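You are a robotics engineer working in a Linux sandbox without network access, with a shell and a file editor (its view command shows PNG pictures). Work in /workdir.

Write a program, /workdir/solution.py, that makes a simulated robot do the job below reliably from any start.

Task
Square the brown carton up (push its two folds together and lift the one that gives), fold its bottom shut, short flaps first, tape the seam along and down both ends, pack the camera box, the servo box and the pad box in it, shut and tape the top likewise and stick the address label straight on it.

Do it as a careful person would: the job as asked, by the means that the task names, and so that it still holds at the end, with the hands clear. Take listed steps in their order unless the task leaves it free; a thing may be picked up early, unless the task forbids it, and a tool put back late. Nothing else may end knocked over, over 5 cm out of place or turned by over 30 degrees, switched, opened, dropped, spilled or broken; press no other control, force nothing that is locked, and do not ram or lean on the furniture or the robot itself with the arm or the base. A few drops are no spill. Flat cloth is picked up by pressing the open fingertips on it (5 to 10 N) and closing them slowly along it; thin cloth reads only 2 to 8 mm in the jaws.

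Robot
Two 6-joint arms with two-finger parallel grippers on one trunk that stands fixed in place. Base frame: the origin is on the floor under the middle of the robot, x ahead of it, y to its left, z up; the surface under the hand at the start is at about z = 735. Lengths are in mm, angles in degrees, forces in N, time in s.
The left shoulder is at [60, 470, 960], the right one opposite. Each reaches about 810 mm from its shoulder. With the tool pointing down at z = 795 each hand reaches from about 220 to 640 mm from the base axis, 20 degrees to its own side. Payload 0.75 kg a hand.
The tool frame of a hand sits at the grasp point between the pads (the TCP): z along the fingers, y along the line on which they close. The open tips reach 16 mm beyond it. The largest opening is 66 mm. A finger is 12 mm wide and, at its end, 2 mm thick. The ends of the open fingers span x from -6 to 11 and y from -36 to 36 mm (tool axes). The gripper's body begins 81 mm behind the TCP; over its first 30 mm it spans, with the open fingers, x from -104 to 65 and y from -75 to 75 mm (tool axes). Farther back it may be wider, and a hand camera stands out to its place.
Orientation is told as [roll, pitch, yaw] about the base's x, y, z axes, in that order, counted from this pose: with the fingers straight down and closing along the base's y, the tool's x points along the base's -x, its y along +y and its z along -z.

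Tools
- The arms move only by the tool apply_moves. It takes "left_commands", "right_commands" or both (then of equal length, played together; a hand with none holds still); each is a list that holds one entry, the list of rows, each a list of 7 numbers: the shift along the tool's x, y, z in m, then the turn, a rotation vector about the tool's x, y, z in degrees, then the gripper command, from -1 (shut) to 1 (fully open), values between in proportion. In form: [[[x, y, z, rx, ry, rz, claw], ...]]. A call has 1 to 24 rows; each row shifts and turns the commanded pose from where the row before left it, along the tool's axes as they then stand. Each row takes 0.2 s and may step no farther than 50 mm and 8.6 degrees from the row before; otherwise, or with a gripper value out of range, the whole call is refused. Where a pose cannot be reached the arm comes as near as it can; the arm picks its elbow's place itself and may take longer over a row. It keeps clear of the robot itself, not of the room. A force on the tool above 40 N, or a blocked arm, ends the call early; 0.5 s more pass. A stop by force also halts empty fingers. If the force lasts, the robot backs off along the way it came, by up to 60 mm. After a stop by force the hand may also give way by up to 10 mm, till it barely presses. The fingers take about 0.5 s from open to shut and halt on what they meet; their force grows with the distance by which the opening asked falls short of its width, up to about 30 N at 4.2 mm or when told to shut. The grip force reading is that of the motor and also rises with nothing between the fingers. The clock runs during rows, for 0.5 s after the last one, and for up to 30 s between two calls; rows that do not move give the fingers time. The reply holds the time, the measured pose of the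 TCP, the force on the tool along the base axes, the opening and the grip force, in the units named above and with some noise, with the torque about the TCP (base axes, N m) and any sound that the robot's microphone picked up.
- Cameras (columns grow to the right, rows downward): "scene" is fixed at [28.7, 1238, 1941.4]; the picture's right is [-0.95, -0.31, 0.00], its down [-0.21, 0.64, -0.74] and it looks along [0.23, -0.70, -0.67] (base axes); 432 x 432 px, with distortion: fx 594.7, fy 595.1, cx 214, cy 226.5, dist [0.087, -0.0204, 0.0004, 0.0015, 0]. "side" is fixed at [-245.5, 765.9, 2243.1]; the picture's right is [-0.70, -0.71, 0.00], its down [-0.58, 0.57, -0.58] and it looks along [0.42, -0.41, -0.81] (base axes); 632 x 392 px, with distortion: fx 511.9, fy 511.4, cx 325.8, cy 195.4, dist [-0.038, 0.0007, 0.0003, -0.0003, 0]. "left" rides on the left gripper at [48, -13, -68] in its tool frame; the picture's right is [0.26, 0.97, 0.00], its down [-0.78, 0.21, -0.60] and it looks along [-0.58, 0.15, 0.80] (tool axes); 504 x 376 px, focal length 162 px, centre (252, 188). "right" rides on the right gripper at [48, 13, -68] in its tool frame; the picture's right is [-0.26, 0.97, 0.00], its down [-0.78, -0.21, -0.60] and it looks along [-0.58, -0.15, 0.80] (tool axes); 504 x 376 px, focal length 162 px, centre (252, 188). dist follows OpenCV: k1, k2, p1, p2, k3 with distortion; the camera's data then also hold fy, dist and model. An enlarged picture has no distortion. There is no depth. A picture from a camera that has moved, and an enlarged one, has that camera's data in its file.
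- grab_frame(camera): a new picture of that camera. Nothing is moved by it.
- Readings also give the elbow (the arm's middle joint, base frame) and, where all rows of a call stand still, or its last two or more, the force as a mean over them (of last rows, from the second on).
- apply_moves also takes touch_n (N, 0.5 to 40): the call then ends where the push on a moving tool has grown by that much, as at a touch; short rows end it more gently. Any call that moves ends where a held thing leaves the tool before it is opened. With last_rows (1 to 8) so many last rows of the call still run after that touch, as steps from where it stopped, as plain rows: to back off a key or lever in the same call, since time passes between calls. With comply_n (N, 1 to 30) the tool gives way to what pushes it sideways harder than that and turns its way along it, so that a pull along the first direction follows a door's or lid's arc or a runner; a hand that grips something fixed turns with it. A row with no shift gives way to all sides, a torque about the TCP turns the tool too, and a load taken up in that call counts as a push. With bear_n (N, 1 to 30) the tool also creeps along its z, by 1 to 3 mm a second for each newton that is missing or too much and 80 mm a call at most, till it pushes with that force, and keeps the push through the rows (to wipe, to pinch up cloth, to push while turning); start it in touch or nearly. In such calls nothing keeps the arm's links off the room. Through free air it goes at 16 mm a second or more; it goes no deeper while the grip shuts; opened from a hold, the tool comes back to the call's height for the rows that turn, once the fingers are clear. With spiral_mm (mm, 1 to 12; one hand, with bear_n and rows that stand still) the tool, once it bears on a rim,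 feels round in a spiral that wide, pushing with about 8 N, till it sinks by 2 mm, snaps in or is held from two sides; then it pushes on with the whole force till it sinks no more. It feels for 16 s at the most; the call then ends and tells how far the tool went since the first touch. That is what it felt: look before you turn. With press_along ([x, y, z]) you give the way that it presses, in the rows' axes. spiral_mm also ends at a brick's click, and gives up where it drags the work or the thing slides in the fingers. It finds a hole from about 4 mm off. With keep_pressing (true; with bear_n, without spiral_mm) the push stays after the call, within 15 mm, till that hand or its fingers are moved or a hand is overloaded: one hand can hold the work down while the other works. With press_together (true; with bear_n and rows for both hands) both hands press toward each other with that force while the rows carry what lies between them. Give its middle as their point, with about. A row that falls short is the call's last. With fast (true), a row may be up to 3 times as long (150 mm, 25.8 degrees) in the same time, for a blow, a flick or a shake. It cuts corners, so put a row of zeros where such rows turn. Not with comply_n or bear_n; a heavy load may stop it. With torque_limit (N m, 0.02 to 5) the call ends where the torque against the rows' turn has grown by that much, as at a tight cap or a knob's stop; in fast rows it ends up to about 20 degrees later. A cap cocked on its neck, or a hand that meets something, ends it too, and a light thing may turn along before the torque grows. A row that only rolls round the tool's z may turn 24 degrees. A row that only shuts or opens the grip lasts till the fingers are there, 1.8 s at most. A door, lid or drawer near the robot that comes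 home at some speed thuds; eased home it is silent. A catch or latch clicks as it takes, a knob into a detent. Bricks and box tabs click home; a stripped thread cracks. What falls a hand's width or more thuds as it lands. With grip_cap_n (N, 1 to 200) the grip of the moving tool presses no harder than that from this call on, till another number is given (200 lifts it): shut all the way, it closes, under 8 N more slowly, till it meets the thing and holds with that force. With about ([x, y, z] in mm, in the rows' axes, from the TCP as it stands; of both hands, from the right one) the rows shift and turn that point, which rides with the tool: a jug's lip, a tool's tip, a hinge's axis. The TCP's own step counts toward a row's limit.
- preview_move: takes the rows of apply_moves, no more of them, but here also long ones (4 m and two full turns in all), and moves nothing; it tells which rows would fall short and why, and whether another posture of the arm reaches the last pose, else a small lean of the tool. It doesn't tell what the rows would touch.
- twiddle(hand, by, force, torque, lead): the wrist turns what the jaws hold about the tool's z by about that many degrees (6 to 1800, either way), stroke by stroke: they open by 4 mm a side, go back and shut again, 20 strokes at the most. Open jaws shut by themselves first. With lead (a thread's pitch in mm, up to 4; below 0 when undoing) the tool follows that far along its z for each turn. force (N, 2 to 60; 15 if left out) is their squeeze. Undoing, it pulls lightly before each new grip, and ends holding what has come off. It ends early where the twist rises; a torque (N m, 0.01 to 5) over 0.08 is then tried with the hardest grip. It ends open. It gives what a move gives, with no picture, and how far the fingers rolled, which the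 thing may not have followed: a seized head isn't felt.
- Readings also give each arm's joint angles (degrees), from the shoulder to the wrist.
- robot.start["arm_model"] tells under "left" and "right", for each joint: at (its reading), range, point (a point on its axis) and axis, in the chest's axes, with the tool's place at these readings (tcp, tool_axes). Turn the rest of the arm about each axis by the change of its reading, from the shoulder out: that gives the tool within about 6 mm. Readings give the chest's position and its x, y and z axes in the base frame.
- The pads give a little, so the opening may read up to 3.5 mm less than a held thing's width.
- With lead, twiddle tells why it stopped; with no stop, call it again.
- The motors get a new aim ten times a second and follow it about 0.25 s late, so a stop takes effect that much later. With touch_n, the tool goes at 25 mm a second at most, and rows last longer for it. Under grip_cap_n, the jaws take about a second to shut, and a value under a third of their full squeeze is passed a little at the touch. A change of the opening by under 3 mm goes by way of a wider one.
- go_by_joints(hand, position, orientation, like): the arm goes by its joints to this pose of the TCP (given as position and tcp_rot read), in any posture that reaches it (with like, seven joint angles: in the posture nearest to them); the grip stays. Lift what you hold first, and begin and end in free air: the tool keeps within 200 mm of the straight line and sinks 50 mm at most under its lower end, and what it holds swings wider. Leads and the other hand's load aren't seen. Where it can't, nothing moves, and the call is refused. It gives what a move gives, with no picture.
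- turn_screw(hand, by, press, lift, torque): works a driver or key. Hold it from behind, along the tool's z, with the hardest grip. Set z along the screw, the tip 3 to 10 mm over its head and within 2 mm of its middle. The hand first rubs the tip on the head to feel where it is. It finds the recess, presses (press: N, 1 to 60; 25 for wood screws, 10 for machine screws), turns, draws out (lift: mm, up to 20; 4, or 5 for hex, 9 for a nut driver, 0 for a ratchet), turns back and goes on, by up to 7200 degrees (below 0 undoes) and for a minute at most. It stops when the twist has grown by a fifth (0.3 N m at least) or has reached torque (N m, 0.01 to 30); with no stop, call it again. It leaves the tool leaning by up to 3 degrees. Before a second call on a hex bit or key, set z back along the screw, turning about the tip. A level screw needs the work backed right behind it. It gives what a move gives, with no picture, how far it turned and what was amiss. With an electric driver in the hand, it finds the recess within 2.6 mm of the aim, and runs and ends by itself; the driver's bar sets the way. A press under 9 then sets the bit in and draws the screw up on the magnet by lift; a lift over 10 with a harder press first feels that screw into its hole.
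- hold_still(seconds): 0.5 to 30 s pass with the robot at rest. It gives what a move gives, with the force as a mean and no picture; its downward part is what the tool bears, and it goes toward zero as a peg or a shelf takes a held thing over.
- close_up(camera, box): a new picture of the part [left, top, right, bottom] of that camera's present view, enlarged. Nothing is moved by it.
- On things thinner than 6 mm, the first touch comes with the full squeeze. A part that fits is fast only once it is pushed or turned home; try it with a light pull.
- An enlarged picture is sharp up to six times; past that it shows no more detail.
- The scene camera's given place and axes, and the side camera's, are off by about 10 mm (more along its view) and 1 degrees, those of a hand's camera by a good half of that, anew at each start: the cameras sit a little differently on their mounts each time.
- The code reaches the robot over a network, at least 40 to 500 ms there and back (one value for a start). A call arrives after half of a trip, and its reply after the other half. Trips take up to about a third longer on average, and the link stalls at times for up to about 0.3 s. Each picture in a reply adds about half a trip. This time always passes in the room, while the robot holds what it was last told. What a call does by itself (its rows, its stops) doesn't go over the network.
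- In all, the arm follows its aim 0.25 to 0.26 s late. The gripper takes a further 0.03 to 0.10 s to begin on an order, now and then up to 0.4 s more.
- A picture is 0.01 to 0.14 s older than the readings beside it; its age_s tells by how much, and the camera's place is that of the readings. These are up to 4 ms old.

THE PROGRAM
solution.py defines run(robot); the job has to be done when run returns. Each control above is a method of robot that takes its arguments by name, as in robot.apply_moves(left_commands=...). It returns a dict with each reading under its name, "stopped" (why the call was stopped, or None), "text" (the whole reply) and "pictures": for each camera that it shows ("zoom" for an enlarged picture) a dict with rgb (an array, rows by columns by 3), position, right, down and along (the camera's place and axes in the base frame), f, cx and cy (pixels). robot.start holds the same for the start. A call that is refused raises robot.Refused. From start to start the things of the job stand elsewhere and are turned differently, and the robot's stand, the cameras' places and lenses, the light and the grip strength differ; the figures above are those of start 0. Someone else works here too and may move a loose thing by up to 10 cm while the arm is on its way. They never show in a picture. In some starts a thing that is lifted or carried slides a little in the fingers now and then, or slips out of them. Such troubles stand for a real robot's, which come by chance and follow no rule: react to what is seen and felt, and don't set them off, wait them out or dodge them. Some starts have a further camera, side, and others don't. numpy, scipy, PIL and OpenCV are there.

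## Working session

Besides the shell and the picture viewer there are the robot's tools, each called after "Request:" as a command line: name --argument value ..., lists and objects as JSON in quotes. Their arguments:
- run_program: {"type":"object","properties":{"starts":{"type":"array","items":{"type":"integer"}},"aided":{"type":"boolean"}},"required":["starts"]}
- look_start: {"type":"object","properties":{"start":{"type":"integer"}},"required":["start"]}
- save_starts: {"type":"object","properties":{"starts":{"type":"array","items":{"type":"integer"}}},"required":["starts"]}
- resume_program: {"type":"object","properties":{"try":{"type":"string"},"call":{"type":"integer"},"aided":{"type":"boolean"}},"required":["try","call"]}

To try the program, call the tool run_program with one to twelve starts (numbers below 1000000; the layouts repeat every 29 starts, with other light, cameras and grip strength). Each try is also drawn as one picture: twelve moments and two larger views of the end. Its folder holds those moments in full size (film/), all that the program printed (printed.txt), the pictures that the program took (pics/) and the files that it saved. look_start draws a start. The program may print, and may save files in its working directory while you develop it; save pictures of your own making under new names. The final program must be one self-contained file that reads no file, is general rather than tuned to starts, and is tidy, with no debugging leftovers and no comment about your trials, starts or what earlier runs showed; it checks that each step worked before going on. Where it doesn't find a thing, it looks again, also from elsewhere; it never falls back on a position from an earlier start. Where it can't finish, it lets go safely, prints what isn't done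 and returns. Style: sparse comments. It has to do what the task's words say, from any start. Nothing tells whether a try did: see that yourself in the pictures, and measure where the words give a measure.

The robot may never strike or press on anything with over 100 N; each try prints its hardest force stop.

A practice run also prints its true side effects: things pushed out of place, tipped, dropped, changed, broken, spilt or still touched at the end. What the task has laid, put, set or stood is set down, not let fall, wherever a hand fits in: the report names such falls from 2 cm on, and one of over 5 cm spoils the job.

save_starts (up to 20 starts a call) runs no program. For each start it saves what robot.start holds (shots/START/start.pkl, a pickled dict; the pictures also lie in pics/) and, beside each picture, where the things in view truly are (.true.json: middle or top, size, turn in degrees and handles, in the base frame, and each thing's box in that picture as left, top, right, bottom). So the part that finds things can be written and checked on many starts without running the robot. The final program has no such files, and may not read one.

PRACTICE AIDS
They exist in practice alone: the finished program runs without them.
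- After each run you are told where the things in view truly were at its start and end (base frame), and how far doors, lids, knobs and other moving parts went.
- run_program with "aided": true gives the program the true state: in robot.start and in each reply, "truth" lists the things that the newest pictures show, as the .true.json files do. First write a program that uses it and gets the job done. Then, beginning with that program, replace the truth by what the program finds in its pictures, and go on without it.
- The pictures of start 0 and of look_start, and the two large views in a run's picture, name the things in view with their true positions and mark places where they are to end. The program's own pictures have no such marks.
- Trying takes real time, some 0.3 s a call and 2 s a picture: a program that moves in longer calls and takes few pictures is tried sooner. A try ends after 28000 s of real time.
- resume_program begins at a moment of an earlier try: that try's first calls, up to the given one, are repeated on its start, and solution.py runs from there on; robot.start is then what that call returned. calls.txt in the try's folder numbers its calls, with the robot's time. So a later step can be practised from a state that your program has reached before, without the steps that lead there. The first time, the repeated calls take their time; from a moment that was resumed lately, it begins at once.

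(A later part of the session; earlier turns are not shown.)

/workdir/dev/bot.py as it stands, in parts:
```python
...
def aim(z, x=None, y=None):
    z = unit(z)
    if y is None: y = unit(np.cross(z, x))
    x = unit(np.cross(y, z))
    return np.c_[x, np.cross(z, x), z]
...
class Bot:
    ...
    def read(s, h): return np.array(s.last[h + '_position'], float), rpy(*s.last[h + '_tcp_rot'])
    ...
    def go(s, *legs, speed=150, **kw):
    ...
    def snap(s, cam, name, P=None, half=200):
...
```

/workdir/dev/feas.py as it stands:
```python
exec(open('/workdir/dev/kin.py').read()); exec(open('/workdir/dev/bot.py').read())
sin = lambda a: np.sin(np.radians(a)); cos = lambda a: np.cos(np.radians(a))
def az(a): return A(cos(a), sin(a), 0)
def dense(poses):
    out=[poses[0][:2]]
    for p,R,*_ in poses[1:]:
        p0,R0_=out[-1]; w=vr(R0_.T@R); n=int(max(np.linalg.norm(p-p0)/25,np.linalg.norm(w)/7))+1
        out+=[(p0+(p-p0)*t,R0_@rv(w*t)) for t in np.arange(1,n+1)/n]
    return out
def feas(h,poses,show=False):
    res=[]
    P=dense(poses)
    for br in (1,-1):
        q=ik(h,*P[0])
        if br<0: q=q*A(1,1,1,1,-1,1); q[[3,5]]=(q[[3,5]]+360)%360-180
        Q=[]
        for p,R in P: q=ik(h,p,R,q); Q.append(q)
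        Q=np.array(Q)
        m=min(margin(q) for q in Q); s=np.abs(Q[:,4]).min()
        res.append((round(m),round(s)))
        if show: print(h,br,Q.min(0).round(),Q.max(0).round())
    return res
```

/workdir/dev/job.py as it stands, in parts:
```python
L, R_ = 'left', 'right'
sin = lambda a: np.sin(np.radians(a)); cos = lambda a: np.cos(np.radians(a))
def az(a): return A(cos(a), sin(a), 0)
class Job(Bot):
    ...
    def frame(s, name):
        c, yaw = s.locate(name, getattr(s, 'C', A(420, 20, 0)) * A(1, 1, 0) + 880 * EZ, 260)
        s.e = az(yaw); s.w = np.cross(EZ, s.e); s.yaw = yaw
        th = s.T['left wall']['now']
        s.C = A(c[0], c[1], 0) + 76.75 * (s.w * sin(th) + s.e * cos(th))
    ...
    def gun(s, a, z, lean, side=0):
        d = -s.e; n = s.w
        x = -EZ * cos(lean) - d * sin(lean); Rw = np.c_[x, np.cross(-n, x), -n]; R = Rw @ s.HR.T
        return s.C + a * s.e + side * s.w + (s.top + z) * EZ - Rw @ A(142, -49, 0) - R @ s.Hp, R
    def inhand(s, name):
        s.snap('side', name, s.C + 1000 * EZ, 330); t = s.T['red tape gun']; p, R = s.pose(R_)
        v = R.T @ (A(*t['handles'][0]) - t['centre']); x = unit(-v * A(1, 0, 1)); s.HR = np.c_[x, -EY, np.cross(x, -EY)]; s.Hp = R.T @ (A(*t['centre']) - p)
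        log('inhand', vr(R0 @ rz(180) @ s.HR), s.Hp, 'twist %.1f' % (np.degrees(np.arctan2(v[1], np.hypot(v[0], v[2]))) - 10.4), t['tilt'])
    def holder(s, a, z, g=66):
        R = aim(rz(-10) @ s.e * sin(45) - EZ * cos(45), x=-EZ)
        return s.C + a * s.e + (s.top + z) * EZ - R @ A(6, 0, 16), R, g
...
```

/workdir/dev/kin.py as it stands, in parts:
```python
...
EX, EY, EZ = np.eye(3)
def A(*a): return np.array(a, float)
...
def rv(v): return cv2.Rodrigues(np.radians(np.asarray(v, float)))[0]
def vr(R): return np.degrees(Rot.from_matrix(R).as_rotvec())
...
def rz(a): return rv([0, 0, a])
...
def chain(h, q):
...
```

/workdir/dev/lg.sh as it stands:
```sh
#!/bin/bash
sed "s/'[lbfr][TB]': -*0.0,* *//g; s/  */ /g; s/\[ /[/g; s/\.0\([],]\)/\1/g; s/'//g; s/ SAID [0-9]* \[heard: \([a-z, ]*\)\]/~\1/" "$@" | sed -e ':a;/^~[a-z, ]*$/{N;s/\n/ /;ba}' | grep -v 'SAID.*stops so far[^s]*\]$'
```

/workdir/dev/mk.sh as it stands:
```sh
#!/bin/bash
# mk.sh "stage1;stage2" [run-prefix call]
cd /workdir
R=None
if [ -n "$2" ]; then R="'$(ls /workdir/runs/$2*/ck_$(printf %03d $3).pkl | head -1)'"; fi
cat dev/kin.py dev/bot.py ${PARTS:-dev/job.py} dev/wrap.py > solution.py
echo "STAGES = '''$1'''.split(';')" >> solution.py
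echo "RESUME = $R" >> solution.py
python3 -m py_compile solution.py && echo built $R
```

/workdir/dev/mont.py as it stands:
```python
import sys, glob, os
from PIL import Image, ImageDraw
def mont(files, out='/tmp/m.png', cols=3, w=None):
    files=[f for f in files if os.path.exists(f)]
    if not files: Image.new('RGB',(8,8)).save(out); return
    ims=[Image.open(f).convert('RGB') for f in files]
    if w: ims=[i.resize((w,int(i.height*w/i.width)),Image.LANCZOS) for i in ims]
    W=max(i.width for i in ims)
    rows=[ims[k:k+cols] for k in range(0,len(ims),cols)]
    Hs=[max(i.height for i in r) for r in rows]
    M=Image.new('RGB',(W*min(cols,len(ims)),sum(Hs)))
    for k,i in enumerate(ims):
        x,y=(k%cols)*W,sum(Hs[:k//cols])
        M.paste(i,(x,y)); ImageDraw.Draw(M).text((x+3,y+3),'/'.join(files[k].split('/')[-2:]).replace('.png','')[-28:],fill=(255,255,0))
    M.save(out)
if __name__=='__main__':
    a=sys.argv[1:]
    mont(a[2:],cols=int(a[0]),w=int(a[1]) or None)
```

View /tmp/m.png

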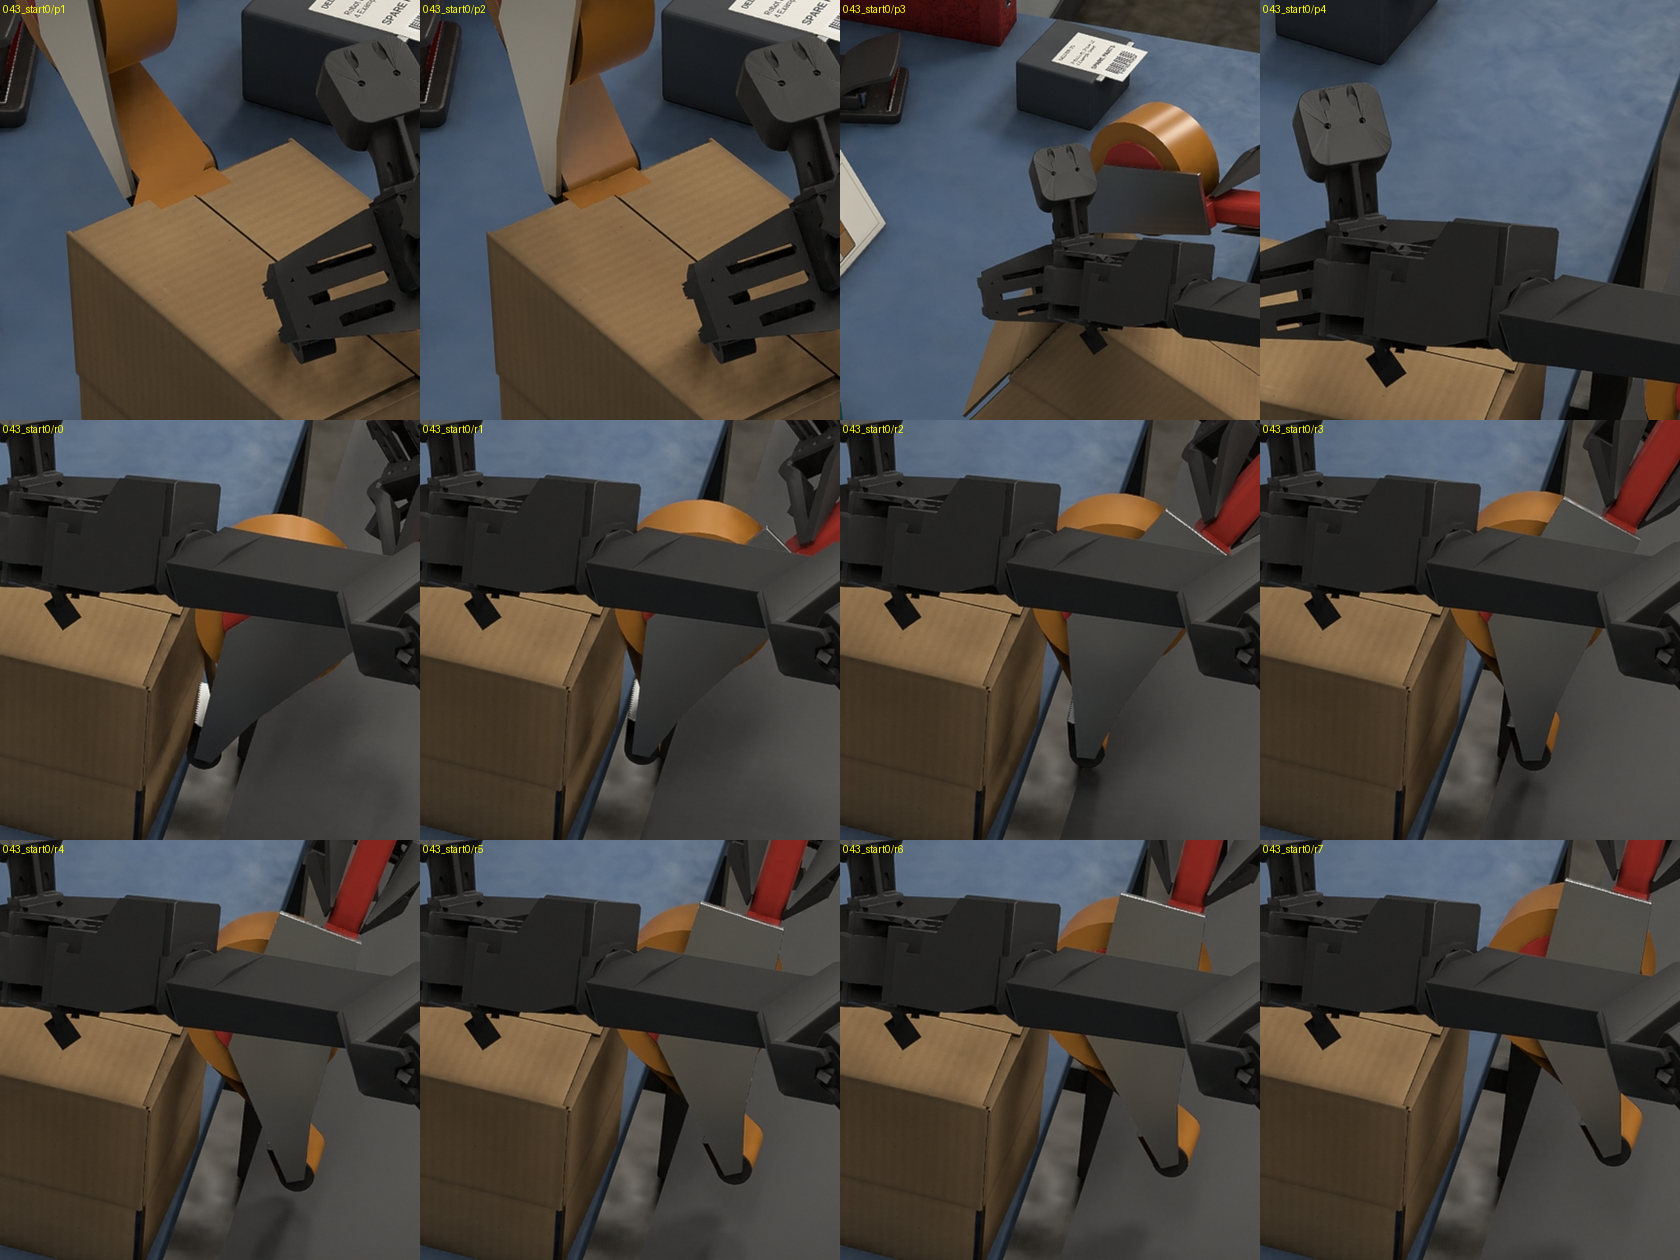

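```bash
cd /workdir; python3 - <<'E'
exec(open('/workdir/dev/kin.py').read()); exec(open('/workdir/dev/bot.py').read())
np.set_printoptions(precision=2)
for l in list(open('runs/043_start0/rec.txt'))[:24]:
    t=l.split(); h=t[0]; v=np.array(t[3:],float)
    if h!='right': continue
    cmd,q,goal,way,F,M=v[:6],v[6:12],v[12:18],v[18:24],v[24:27],v[27:30]
    p,R,ax,pt=chain(h,q); tau=(ax*(np.cross(p-pt,F)/1000+M)).sum(1)
    print('op',v[30],'tau6 %.2f'%tau[5],'dq6 %.1f'%(q-cmd)[5],'tau1 %.1f'%tau[0],'dq1 %.1f'%(q-cmd)[0], 'dq2 %.1f'%(q-cmd)[1], 'dq4 %.1f'%(q-cmd)[3], 'tau4 %.2f'%tau[3])
E
grep -n "gripper_force\|grip" runs/043_start0/calls.txt | head -3; head -c 600 runs/043_start0/calls.txt; ls runs/008_start0; python3 dev/mont.py 4 420 runs/008_start0/g?.png runs/035_start0/g[02].png runs/003_start0/r[12]z.png
```

```text
op 21.8 tau6 -0.08 dq6 -0.7 tau1 0.6 dq1 0.5 dq2 0.9 dq4 -0.5 tau4 -0.75
op 21.8 tau6 -0.03 dq6 0.3 tau1 -1.2 dq1 -0.2 dq2 3.9 dq4 -1.3 tau4 -0.09
op 21.9 tau6 -0.78 dq6 -2.9 tau1 -3.9 dq1 -1.3 dq2 3.6 dq4 -0.8 tau4 -0.45
op 22.3 tau6 -0.74 dq6 -2.6 tau1 -2.4 dq1 -1.1 dq2 3.8 dq4 -0.8 tau4 -0.97
op 22.3 tau6 -0.73 dq6 -2.4 tau1 -2.1 dq1 -1.1 dq2 3.9 dq4 -1.1 tau4 -1.02
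op 22.3 tau6 -0.72 dq6 -2.1 tau1 -2.8 dq1 -1.1 dq2 4.0 dq4 -1.4 tau4 -0.96
op 22.3 tau6 -0.48 dq6 -1.5 tau1 -2.3 dq1 -0.7 dq2 3.5 dq4 -0.1 tau4 -0.55
op 22.3 tau6 -0.12 dq6 -0.0 tau1 -1.9 dq1 -0.6 dq2 3.2 dq4 -0.5 tau4 0.04
op 21.8 tau6 -0.07 dq6 0.4 tau1 -1.9 dq1 -0.6 dq2 3.1 dq4 -0.8 tau4 0.05
op 21.8 tau6 -0.30 dq6 -0.8 tau1 -2.0 dq1 -0.5 dq2 3.3 dq4 -0.4 tau4 -0.23
op 22.0 tau6 -0.63 dq6 -1.5 tau1 -2.7 dq1 -1.2 dq2 3.5 dq4 -1.3 tau4 -0.43
op 23.0 tau6 -0.83 dq6 -2.3 tau1 -3.8 dq1 -1.4 dq2 3.5 dq4 -0.7 tau4 -0.41
op 24.7 tau6 -0.94 dq6 -1.9 tau1 -4.7 dq1 -1.7 dq2 3.5 dq4 -1.5 tau4 -0.39
op 21.5 tau6 -0.10 dq6 0.1 tau1 -1.4 dq1 -0.7 dq2 1.0 dq4 -0.4 tau4 0.20
op 22.3 tau6 -0.72 dq6 -1.4 tau1 -3.8 dq1 -1.6 dq2 0.8 dq4 -0.8 tau4 0.09
op 24.6 tau6 -1.04 dq6 -2.7 tau1 -4.7 dq1 -2.0 dq2 0.6 dq4 -0.5 tau4 -0.07
op 26.6 tau6 -1.41 dq6 -4.2 tau1 -7.6 dq1 -2.6 dq2 -0.0 dq4 -0.5 tau4 -0.49
op 29.2 tau6 -1.86 dq6 -5.3 tau1 -8.4 dq1 -3.0 dq2 -0.4 dq4 -1.5 tau4 -1.24
op 29.1 tau6 -0.42 dq6 -31.0 tau1 -0.8 dq1 -3.9 dq2 0.4 dq4 16.0 tau4 -0.35
op 23.4 tau6 0.27 dq6 0.1 tau1 0.2 dq1 0.5 dq2 0.0 dq4 2.2 tau4 0.21
1 3.1 s go_by_joints
2 5.5 s go_by_joints
3 7.4 s apply_moves
4 9.6 s apply_moves
5 12.3 s apply_moves
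6 15.8 s apply_moves
7 18.6 s apply_moves
8 21.3 s apply_moves
9 30.0 s hold_still
10 30.2 s close_up
11 36.0 s apply_moves
12 37.1 s apply_moves
13 37.3 s close_up
14 37.8 s close_up
15 40.0 s go_by_joints
16 43.2 s go_by_joints
17 44.6 s apply_moves
18 45.9 s apply_moves
19 46.1 s close_up
20 51.5 s apply_moves
21 51.7 s close_up
22 53.8 s apply_moves
23 54.0 s close_up
24 55.6 s apply_moves
25 57.4 s apply_moves
26 56.8 s close_up
27 57.1 s close_up
28 59.2 s go_by_joints
29 61.3 s go_by_jcalls.txt
film
film.png
g1.png
g2.png
g3.png
g4.png
log.txt
pics
printed.txt
s0.png
s1.png
s2.png
s3.png
s4.png
s5.png
s6.png
s7.png
s8.png
solution.py
```

View /tmp/m.png

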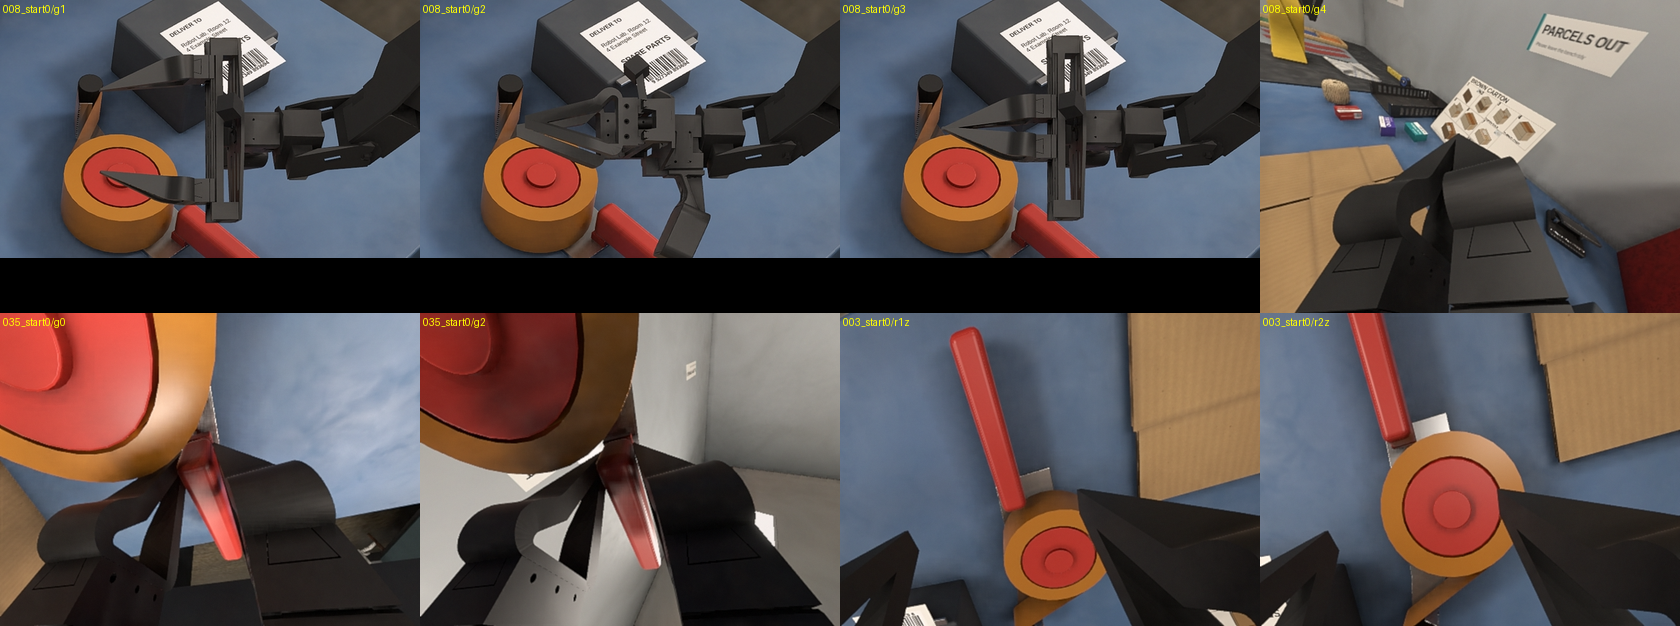

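```bash
cd /workdir; python3 - <<'E'
s=open('dev/job.py').read()
s=s[:s.index('    def G(s')]
s+='''    def G(s, a, z, l, fe=0, fz=0, twist=0):
        p, R = s.gun(a, z, l)
        return {R_: (p, rv(-s.w * twist) @ R, None, fe * s.e + fz * EZ)}
    def tape5(s):
        a = s.arm[R_]; a.load = (4.2, A(60, 0, 0)); G = s.G
        P = s.C + s.top * EZ
        s.go({L: (*s.holder(-45, -3), -25 * EZ)}, speed=30); s.frame('q0')
        l = -30
        s.go(G(160, 40, -5), G(150, -42, l)); s.inhand('p0'); a.point = s.Hp + s.HR @ A(142, -49, 0); s.go(G(135, -42, l), speed=50)
        s.go(G(125, -42, l), G(125, -42, l, -5.5, 0, -5), speed=25); s.frame('q0')
        for z in (-35, -28, -21, -14, -7): s.go(G(125, z, l, -5.5, 0, -5), speed=25)
        s.go(G(127, -7, l), speed=25); s.frame('q0')
        s.go(G(127, 18, -20), G(105, 18, 0), speed=40); s.snap('scene', 'p1', P + 90 * s.e, 120)
        s.go(G(105, 12, 0), G(105, 12, 0, 0, -8), speed=25)
        for x, l in ((95, 2), (85, 4), (75, 6), (65, 8)): s.go(G(x, 12, l, 0, -8), speed=30)
        s.snap('scene', 'p2', P + 90 * s.e, 120); s.frame('q0')
    def side(s, up, f=0):
        R = aim(rz(-45) @ s.e * sin(48) - EZ * cos(48), x=-EZ)
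        return {L: (s.C + 20 * s.e + 48 * s.w + (s.top + up) * EZ - R @ A(6, 0, 16), R, 0, -f * EZ)}
    def tape6(s):
        G = s.G; P = s.C + s.top * EZ
        s.go({L: s.holder(-45, 0)}, {L: s.holder(-60, 40)}, speed=60); s.frame('q1')
        p, R, g, f = s.side(60)[L]
        s.go({L: (p + 80 * s.w - 60 * s.e, R, 0)})
        for x, l in ((30, 10), (0, 12), (-40, 15), (-80, 20), (-105, 25)): s.go(G(x, 12, l, 0, -8), speed=40)
        s.frame('q2'); s.snap('scene', 'p3', P, 150)
    def tape6b(s):
        G = s.G; P = s.C + s.top * EZ
        s.go(s.side(30), s.side(0), s.side(-3, 25), speed=80); s.snap('scene', 'p4', P, 220)
        s.go(G(-108, 14, 30), G(-130, 14, 50), G(-130, -5, 60), speed=40)
        s.go(G(-125, -5, 60), G(-125, -5, 60, 5.5, 0, 6), speed=25)
        for z in (-12, -19, -26, -33, -40, -47): s.go(G(-125, z, 60, 5.5, 0, 6), speed=25)
        s.frame('q3'); s.snap('scene', 'p5', P - 110 * s.e, 150)
    def tape7(s):
        G = s.G; P = s.C + s.top * EZ
        for k, (a, z, l) in enumerate(((-128, -47, 60), (-140, -47, 50), (-155, -47, 40), (-170, -47, 30), (-185, -47, 20), (-200, -35, 15), (-215, -25, 10), (-230, -10, 10))):
            s.go(G(a, z, l), speed=40); said = s.last['text']
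            s.snap('scene', 'r%d' % k, P - 130 * s.e, 150)
            if 'snap' in said: break
'''
open('dev/job.py','w').write(s)
E
python3 - <<'E'
exec(open('/workdir/dev/feas.py').read())
e=az(-35);w=np.cross(EZ,e)
def Rw(l):
    x=-EZ*cos(l)+e*sin(l); return np.c_[x,np.cross(-w,x),-w]
print(vr(Rw(10)@Rw(0).T), -w*10)
E
dev/mk.sh "tape5;tape6;tape6b;tape7" 035 82;  python3 dev/dry.py | tail -3 | cut -c1-160
```

```text
[-5.7 -8.2  0. ] [-5.7 -8.2  0. ]
built '/workdir/runs/035_start0/ck_082.pkl'
===== done tape6b call 126
===== tape7 call 126
===== done tape7 call 142
```

Request:
resume_program --try "035_start0" --call 82 --aided true

```text
start 0: the program ran to its end; ended at 221 s after 55 calls; force stops 0; side effects: carton back bottom is still touched; pk gun is still touched; picture: runs/044_start0/film.png
truly, at the start (base frame, mm): brown carton middle [361.0, 96.0, 737.0], turned -94.0 degrees; camera box middle [613.0, 236.0, 752.0], turned 89.0 degrees; brown carton inside top [317.0, 99.0, 813.0], turned -94.0 degrees; servo box middle [523.0, 282.0, 755.0], turned -104.0 degrees; pad box middle [439.0, 391.0, 751.0], turned 6.0 degrees; address label middle [498.0, -450.0, 810.0], turned -100.0 degrees; ball of twine middle [435.0, 520.0, 770.0], turned -90.0 degrees; brown carton back bottom flap middle [261.0, -47.0, 746.0], turned to 0.0 degrees (shut 90.0, open 0.0); brown carton back wall middle [350.0, -54.0, 746.0], turned to 178.0 degrees (shut 90.0, open 0.0); brown carton left wall middle [364.0, 131.0, 743.0], turned to 2.0 degrees (shut 90.0, open 0.0); brown carton left top flap middle [449.0, 124.0, 743.0], turned to 0.0 degrees (shut 90.0, open 0.0); brown carton back top flap middle [438.0, -61.0, 746.0],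 turned to 0.0 degrees (shut 90.0, open 0.0); brown carton front bottom flap middle [273.0, 103.0, 737.0], turned to 0.0 degrees (shut 90.0, open 0.0); brown carton left bottom flap middle [279.0, 137.0, 743.0], turned to 0.0 degrees (shut 90.0, open 0.0); brown carton front top flap middle [450.0, 89.0, 737.0], turned to 0.0 degrees (shut 90.0, open 0.0); red tape gun middle [433.0, -275.0, 764.0], turned -5.0 degrees
truly, at the end (base frame, mm): brown carton middle [383.0, -69.0, 861.0], turned -35.0 degrees; camera box middle [613.0, 236.0, 752.0], turned 89.0 degrees; brown carton inside top [427.0, -7.0, 906.0], turned -35.0 degrees; servo box middle [523.0, 282.0, 755.0], turned -104.0 degrees; pad box middle [439.0, 391.0, 751.0], turned 6.0 degrees; address label middle [498.0, -450.0, 810.0], turned -100.0 degrees; brown carton back bottom flap middle [452.0, 23.0, 912.0], turned to 90.3 degrees (shut 90.0, open 0.0); red tape gun middle [276.0, 102.0, 1013.0], turned -34.0 degrees; brown carton back wall middle [474.0, 54.0, 861.0], turned to 91.3 degrees (shut 90.0, open 0.0); brown carton front bottom flap middle [405.0, -38.0, 912.0], turned to 90.3 degrees (shut 90.0, open 0.0); brown carton left bottom flap middle [368.0, 34.0, 908.0], turned to 90.1 degrees (shut 90.0, open 0.0); brown carton right wall middle [520.0, -72.0, 861.0], turned to 88.7 degrees (shut 90.0, open 0.0); brown carton left wall middle [337.0, 57.0, 861.0], turned to 88.7 degrees (shut 90.0, open 0.0); brown carton back top flap middle [474.0, 54.0, 773.0], turned to 0.2 degrees (shut 90.0, open 0.0); brown carton left top flap middle [337.0, 57.0, 776.0], turned to -0.0 degrees (shut 90.0, open 0.0); leaflet middle [789.0, 70.0, 868.0], turned -97.0 degrees
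truly, parts that move: brown carton back bottom flap turns from 90 (shut) to 0 (open) degrees: 0 at the start, 0 to 90.3 on the way, 90.3 at the end; brown carton back wall turns from 90 (shut) to 0 (open) degrees: 178 at the start, 91.3 to 178 on the way, 91.3 at the end; brown carton left wall turns from 90 (shut) to 0 (open) degrees: 2 at the start, 2 to 88.7 on the way, 88.7 at the end; brown carton left top flap turns from 90 (shut) to 0 (open) degrees: 0 at the start, 0 to 0 on the way, -0 at the end; brown carton back top flap turns from 90 (shut) to 0 (open) degrees: 0 at the start, 0 to 0.2 on the way, 0.2 at the end; brown carton front bottom flap turns from 90 (shut) to 0 (open) degrees: 0 at the start, 0 to 90.3 on the way, 90.3 at the end; brown carton left bottom flap turns from 90 (shut) to 0 (open) degrees: 0 at the start, 0 to 90.1 on the way, 90.1 at the end; brown carton front top flap turns from 90 (shut) to 0 (open) degrees: 0 at the start, 0 to 1.4 on the way, 1.2 at the end
```

```bash
cd /workdir; dev/lg.sh runs/044_start0/log.txt | grep -v "truth [pr]" | cut -c1-105; python3 dev/mont.py 4 420 runs/044_start0/p[1-5].png runs/044_start0/r?.png
```

```text
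===== tape5 call 82
149 move l [386.6 22.7 925.9] err [-1.1 -1.3 5. ] [-0.2 -0.5 -0.5] F [-0.8 1.7 19.8] op 65.9 
 truth q0 ([383, -70, 861], -35, 90) {lB: 90, fB: 90.3, bB: 90.3, lw: 88.7, bw: 91.3, rB: 90, rw: 88.7, f
152 move r [648.4 -158. 1007.7] err [-1.4 0.7 -4.4] [-0.2 0.6 -0.1] F [-6.1 -2.3 -2.8] op 21.8 
inhand [-0. 2.1 0. ] [34.2 -16. -2.3] twist -0.2 87
154 move r [636.6 -149.6 1007.3] err [-1. 0.3 0.5] [0.1 -0.2 0.2] F [7.7 3. -5.5] op 21.8 
~rip 156 move r [628.4 -143.8 1007.3] err [0.8 -1.8 0.3] [0.4 0.6 -0.3] F [8.2 -3.5 -5.2] op 22.8 
 truth q0 ([383, -70, 861], -35, 90) {lB: 90, fB: 90.3, bB: 90.3, lw: 88.7, bw: 91.3, rB: 90, rw: 88.7, f
~rip 157 move r [628.4 -143.8 1014.3] err [0. -0.7 -0.4] [0.2 0.5 -0. ] F [3.8 -3.1 -8.2] op 23.0 
158 move r [628.4 -143.8 1021.3] err [-0.4 -0.4 -1. ] [0. 0.5 -0.1] F [3.6 -3.7 -8.7] op 23.0 
159 move r [628.4 -143.8 1028.3] err [0.9 0.4 -1.4] [0.2 0.6 -0.2] F [2.8 -3.7 -7.7] op 23.0 
~rip 161 move r [628.4 -143.8 1035.3] err [0.1 0.4 -1. ] [0.1 0.5 -0.1] F [4.2 -2.8 -8.5] op 23.0 
162 move r [628.4 -143.8 1042.3] err [1.2 1.2 -0.6] [0.2 0.7 -0.2] F [3.7 -3. -6.9] op 23.0 
163 move r [630.1 -145. 1042.3] err [0.1 1.9 0.6] [-0.1 -0. -0. ] F [-0.8 -0.3 -5.4] op 21.9 
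 truth q0 ([383, -70, 861], -35, 90) {lB: 90, fB: 90.3, bB: 90.3, lw: 88.7, bw: 91.3, rB: 90, rw: 88.7, f
168 move r [543.5 -84.4 1107.4] err [-1.8 0.2 0.7] [0.1 0.3 -0.3] F [6.2 3.6 -5.5] op 21.8 
~rip 170 move r [543.5 -84.4 1101.4] err [-0.6 1.5 0.5] [0.6 0.3 0.2] F [0.6 -0.2 8.4] op 21.8 
171 move r [530.3 -75.1 1102.5] err [0.1 -1.3 0.3] [-0.2 0.3 -0.4] F [5.5 1.5 1.7] op 21.8 
~rip 173 move r [517. -65.8 1103.3] err [0.7 -0.9 0.3] [-0. 0.2 -0.4] F [6. 2.9 0.1] op 21.8 
174 move r [503.7 -56.5 1103.9] err [0.6 -0.9 0.3] [0.1 0.3 -0.3] F [5.2 2.7 1.7] op 21.8 
~rip 176 move r [490.4 -47.2 1104.3] err [-0. -0.1 0.4] [0. 0.6 -0.3] F [4.4 3.2 0.8] op 21.8 
 truth q0 ([383, -70, 861], -35, 90) {lB: 90, fB: 90.3, bB: 90.3, lw: 88.7, bw: 91.3, rB: 90, rw: 88.7, f
===== done tape5 call 105
===== tape6 call 105
180 move l [374.3 31.3 968.9] err [-1.7 0.1 -1.5] [0.1 0.1 -0.1] F [3. -4.6 -0.5] op 65.9 
 truth q1 ([383, -70, 861], -35, 90) {lB: 90, fB: 90.3, bB: 90.3, lw: 88.7, bw: 91.3, rB: 90, rw: 88.7, f
182 move l [467.7 127.4 988.5] err [1. 0.2 -1. ] [0.1 -0.2 -0. ] F [-4.4 1.3 0. ] op 0.0 
~rip 184 move r [456.6 -23.6 1104.5] err [1.5 -0.6 0.4] [0.1 0.4 -0.3] F [4.5 3.5 0.9] op 21.8 
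~rip 186 move r [426.9 -2.8 1104.4] err [0.7 0.1 0.5] [-0. 0.5 -0.2] F [5.1 4. 1.1] op 21.8 
~rip, rip 188 move r [386.5 25.6 1104. ] err [-1.1 -1.1 0.8] [0.1 0.6 -0.1] F [1.7 -0.1 1.6] op 21.8 
~rip 190 move r [341. 57.4 1102.1] err [2.6 0.9 0.4] [-0.1 -0.5 -0.6] F [-1.4 -4.9 5.5] op 21.8 
~rip 192 move r [308. 80.5 1098.9] err [2.2 0.1 0.4] [0.1 -0.3 -0.3] F [0.4 -4.2 4.2] op 21.8 
 truth q2 ([383, -69, 861], -35, 90) {bB: 90.3, bw: 91.3, lB: 90, fB: 90.3, rB: 90, lw: 88.7, bT: 0.2, rw
===== done tape6 call 115
===== tape6b call 115
197 move l [471. 28.5 925.5] err [0.3 -2.2 3.6] [-0.5 -0.6 -0.1] F [-0.5 1.2 28.1] op 0.0 
202 move r [212.6 148.3 1025. ] err [-1.1 -0.2 -2.2] [-0.4 0.2 0.2] F [-0.5 -5. -3.2] op 21.8 
~rip 204 move r [216.7 145.5 1025. ] err [11.7 -2. 1.5] [-1.2 -1.6 -1.3] F [1.1 4.7 -5.2] op 21.8 
205 move r [216.7 145.5 1018. ] err [10.8 -1.5 1.9] [-1.7 -2.5 -1.1] F [-0.4 1.2 -1.3] op 21.8 
206 move r [216.7 145.5 1011. ] err [10.6 -1.5 5. ] [-2.1 -3.8 -0.9] F [-0.4 0.2 2.5] op 21.8 [-1. -0.1 -
~rip 207 move r [216.7 145.5 1004. ] err [11.1 -1.6 6.5] [-2.5 -4.9 -0.8] F [0.1 1.1 2.4] op 21.8 [-1.1 -
208 move r [216.7 145.5 997. ] err [11.1 -2.4 9.2] [-2.7 -5.8 -0.9] F [0.4 2.5 4. ] op 21.8 [-1.1 -0.5 -0
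209 move r [216.7 145.5 990. ] err [11. -2.4 10. ] [-2.9 -5.7 -0.8] F [-1.6 1.6 4.1] op 22.3 [-1.1 -0.6 -
210 move r [216.7 145.5 983. ] err [10.9 -1.9 8.7] [-3. -6. -0.9] F [-1.5 1.8 4. ] op 22.8 [-1.1 -0.4 -0.
 truth q3 ([383, -69, 861], -35, 90) {bB: 90.3, bw: 91.3, rB: 90, fB: 90.3, lB: 90, rw: 88.7, lw: 88.7, b
===== done tape6b call 127
===== tape7 call 127
~rip 212 move r [214.2 147.2 983. ] err [-0.3 2.1 10.7] [-2.1 -5.4 0.1] F [0.2 -6.1 4.5] op 24.8 [0. -0.3
214 move r [222.7 141.3 1004.8] err [1.7 1.1 20.1] [-0.7 -4.5 0.1] F [0.9 6.4 0.1] op 24.5 [-0.2 -1.2 -0.
216 move r [231.5 135.1 1022.4] err [1.1 0.1 26. ] [-0.8 -5.2 0.2] F [1.1 3.7 4.4] op 24.5 [-0.2 -1.8 -0.
218 move r [242.5 127.4 1035.3] err [0.3 1.5 3.1] [-0. -0.1 0. ] F [0.2 6.8 -6.9] op 22.1 
~snap 220 move r [255. 118.6 1043.1] err [-0.5 2. 0.6] [-0. 0.2 0.1] F [1.3 6.9 -6. ] op 22.1 
===== done tape7 call 137
```

View /tmp/m.png

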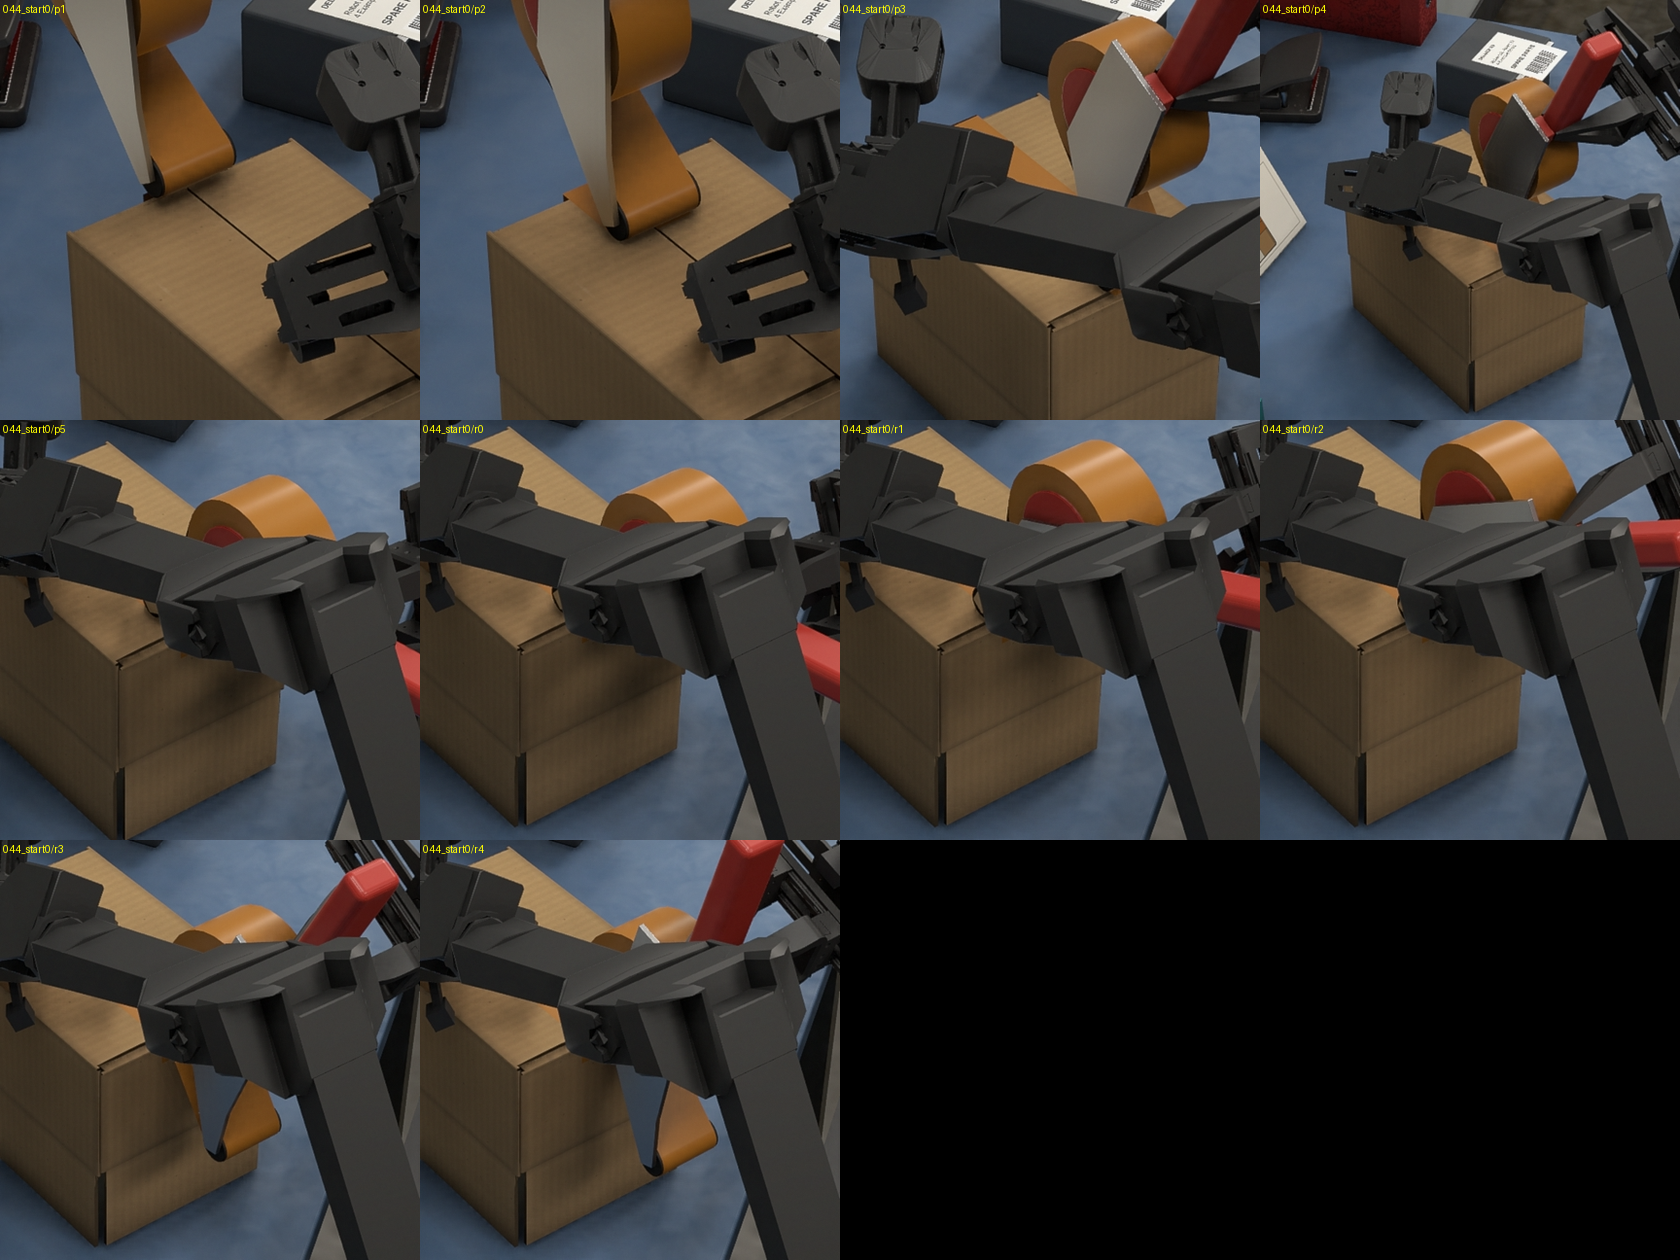

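```bash
cd /workdir; python3 - <<'E'
s=open('dev/job.py').read()
s=s[:s.index('    def tape6b')]
s+='''    def tape6b(s):
        G = s.G; P = s.C + s.top * EZ
        s.go(s.side(30), s.side(0), s.side(-3, 20), speed=80)
        s.go(G(-108, 14, 30), G(-130, 14, 50), G(-130, -16, 60), speed=40)
        s.go(G(-125, -16, 60), G(-125, -16, 60, 5.5, 0, 5), speed=25)
        for z in (-22, -28, -34, -40, -46, -52, -58, -64): s.go(G(-125, z, 60, 5.5, 0, 5), speed=25)
        s.frame('q3')
        s.go(G(-130, -64, 60), speed=40)
        for a in (-150, -165, -180, -195, -210, -225):
            s.go(G(a, -50, 40), speed=60)
            if 'snap' in s.last['text']: break
        s.go(G(-190, 60, 10)); s.go(s.side(0), s.side(60)); s.go({L: (A(480, 330, 1000), None)})
        s.snap('scene', 'p5', P - 50 * s.e, 200); s.snap('side', 'p6', P - 50 * s.e, 200)
'''
open('dev/job.py','w').write(s)
E
dev/mk.sh "tape6b" 044 115;  python3 dev/dry.py | tail -3 | cut -c1-160
```

```text
built '/workdir/runs/044_start0/ck_115.pkl'
===== tape6b call 115
===== done tape6b call 139
```

Request:
resume_program --try "044_start0" --call 115 --aided true

```text
start 0: the program ran to its end; ended at 227 s after 22 calls; force stops 0; side effects: pk gun is still touched; picture: runs/045_start0/film.png
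truly, at the start (base frame, mm): brown carton middle [361.0, 96.0, 737.0], turned -94.0 degrees; camera box middle [613.0, 236.0, 752.0], turned 89.0 degrees; brown carton inside top [317.0, 99.0, 813.0], turned -94.0 degrees; servo box middle [523.0, 282.0, 755.0], turned -104.0 degrees; pad box middle [439.0, 391.0, 751.0], turned 6.0 degrees; address label middle [498.0, -450.0, 810.0], turned -100.0 degrees; ball of twine middle [435.0, 520.0, 770.0], turned -90.0 degrees; brown carton back bottom flap middle [261.0, -47.0, 746.0], turned to 0.0 degrees (shut 90.0, open 0.0); brown carton back wall middle [350.0, -54.0, 746.0], turned to 178.0 degrees (shut 90.0, open 0.0); brown carton left wall middle [364.0, 131.0, 743.0], turned to 2.0 degrees (shut 90.0, open 0.0); brown carton left top flap middle [449.0, 124.0, 743.0], turned to 0.0 degrees (shut 90.0, open 0.0); brown carton back top flap middle [438.0, -61.0, 746.0], turned to 0.0 degrees (shut 90.0, open 0.0); brown carton front bottom flap middle [273.0, 103.0, 737.0], turned to 0.0 degrees (shut 90.0, open 0.0); brown carton left bottom flap middle [279.0, 137.0, 743.0], turned to 0.0 degrees (shut 90.0, open 0.0); brown carton front top flap middle [450.0, 89.0, 737.0], turned to 0.0 degrees (shut 90.0, open 0.0); red tape gun middle [433.0, -275.0, 764.0], turned -5.0 degrees
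truly, at the end (base frame, mm): brown carton middle [383.0, -69.0, 861.0], turned -35.0 degrees; camera box middle [613.0, 236.0, 752.0], turned 89.0 degrees; brown carton inside top [427.0, -7.0, 906.0], turned -35.0 degrees; servo box middle [523.0, 282.0, 755.0], turned -104.0 degrees; pad box middle [439.0, 391.0, 751.0], turned 6.0 degrees; address label middle [498.0, -450.0, 810.0], turned -100.0 degrees; red tape gun middle [294.0, 90.0, 1123.0], turned -27.0 degrees; brown carton left bottom flap middle [368.0, 34.0, 908.0], turned to 90.0 degrees (shut 90.0, open 0.0); ball of twine middle [435.0, 520.0, 770.0], turned -90.0 degrees; brown carton back wall middle [474.0, 55.0, 861.0], turned to 91.3 degrees (shut 90.0, open 0.0); brown carton left wall middle [337.0, 57.0, 861.0], turned to 88.7 degrees (shut 90.0, open 0.0); brown carton front bottom flap middle [405.0, -38.0, 912.0], turned to 90.2 degrees (shut 90.0, open 0.0); brown carton back bottom flap middle [452.0, 23.0, 912.0], turned to 90.3 degrees (shut 90.0, open 0.0); brown carton back top flap middle [474.0, 54.0, 773.0], turned to 0.4 degrees (shut 90.0, open 0.0); brown carton right bottom flap middle [489.0, -49.0, 908.0], turned to 90.0 degrees (shut 90.0, open 0.0); brown carton left top flap middle [337.0, 57.0, 777.0], turned to -0.0 degrees (shut 90.0, open 0.0)
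truly, parts that move: brown carton back bottom flap turns from 90 (shut) to 0 (open) degrees: 0 at the start, 0 to 90.3 on the way, 90.3 at the end; brown carton back wall turns from 90 (shut) to 0 (open) degrees: 178 at the start, 91.3 to 178 on the way, 91.3 at the end; brown carton left wall turns from 90 (shut) to 0 (open) degrees: 2 at the start, 2 to 88.7 on the way, 88.7 at the end; brown carton left top flap turns from 90 (shut) to 0 (open) degrees: 0 at the start, 0 to 0 on the way, -0 at the end; brown carton back top flap turns from 90 (shut) to 0 (open) degrees: 0 at the start, 0 to 0.4 on the way, 0.4 at the end; brown carton front bottom flap turns from 90 (shut) to 0 (open) degrees: 0 at the start, 0 to 90.3 on the way, 90.2 at the end; brown carton left bottom flap turns from 90 (shut) to 0 (open) degrees: 0 at the start, 0 to 90 on the way, 90 at the end; brown carton front top flap turns from 90 (shut) to 0 (open) degrees: 0 at the start, 0 to 1.1 on the way, 0.9 at the end
```

```bash
cd /workdir; dev/lg.sh runs/045_start0/log.txt | grep -v "truth [pr]" | cut -c1-105; python3 dev/mont.py 2 600 runs/045_start0/p[56].png
```

```text
===== tape6b call 115
196 move l [471. 28.5 925.5] err [0.1 -1.9 3.9] [-0.6 -0.3 0.2] F [-0.2 0.7 26.6] op 0.0 
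201 move r [212.6 148.3 1014. ] err [-2.2 0.1 -1.1] [-0.3 -0.3 0.1] F [0.6 -5.2 -3.5] op 21.8 
~rip 203 move r [216.7 145.5 1014. ] err [-2.1 1.6 1.7] [0.3 0.2 -0. ] F [-4.1 7.6 -4.2] op 22.5 
~rip 204 move r [216.7 145.5 1008. ] err [-1.7 2. -0.1] [-0.4 -0.2 0. ] F [-4.7 4.5 -0.9] op 23.0 
205 move r [216.7 145.5 1002. ] err [-1.5 2. -0.1] [-0.4 -0.3 0.1] F [-5.1 5. -0.8] op 23.0 
206 move r [216.7 145.5 996. ] err [-0.5 1. -1.6] [-0.3 -0. 0.1] F [-5.4 4.4 -2. ] op 22.7 
~rip 207 move r [216.7 145.5 990. ] err [-0.4 0.6 -1.9] [-0.4 -0.1 0.1] F [-4.5 3.7 -0.4] op 23.1 
208 move r [216.7 145.5 984. ] err [-0. 0.4 -1. ] [-0.3 -0.1 0. ] F [-4.1 4.9 -1.6] op 23.1 
209 move r [216.7 145.5 978. ] err [0.2 0.2 -2.3] [-0.4 -0.1 -0.1] F [-4.4 4.1 -0.4] op 23.2 
210 move r [216.7 145.5 972. ] err [0.1 0.6 -3.2] [-0.5 -0.2 0. ] F [-5. 3. -1.4] op 23.2 
212 move r [216.7 145.5 966. ] err [0.4 0.6 -2.3] [-0.5 -0.3 0.1] F [-4.8 4. -1.5] op 23.2 
 truth q3 ([383, -69, 861], -35, 90) {bB: 90.3, bw: 91.3, rB: 90, fB: 90.3, lB: 90, rw: 88.7, lw: 88.7, b
213 move r [212.6 148.3 966. ] err [-0.3 0.8 -2. ] [-0.6 -0.1 -0.1] F [-0.1 -5.3 -3.2] op 23.2 
215 move r [235.6 132.2 1019.4] err [0.4 0.4 -0.2] [0.1 0.2 -0.3] F [0.2 6.6 -6.3] op 23.2 
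216 move r [223.3 140.8 1019.4] err [-1.9 0.1 -3.4] [-0.4 0.2 -0.1] F [-0.1 -5.7 -2.2] op 23.2 
217 move r [211. 149.4 1019.4] err [-1. -0.4 -2.5] [-0.6 0.1 -0.1] F [0.5 -6.3 -2.9] op 23.2 
~snap 218 move r [198.7 158. 1019.4] err [-1. 0.6 -3. ] [-0.7 0.2 -0.1] F [0.6 -5.6 -2.4] op 23.2 
220 move r [276.4 103.6 1152.5] err [1.1 0.8 2. ] [-0. 0. 0.] F [-0.3 0.5 -6.5] op 22.5 
223 move l [471. 28.5 988.5] err [-1.9 -1.5 0. ] [0. -0.1 0.1] F [0.1 0.2 -2.5] op 0.0 
226 move l [480. 330. 1000.] err [-2. -0.1 0.5] [-0.2 -0.2 -0.4] F [1.4 -0.6 -3.1] op 0.0 
===== done tape6b call 137
```

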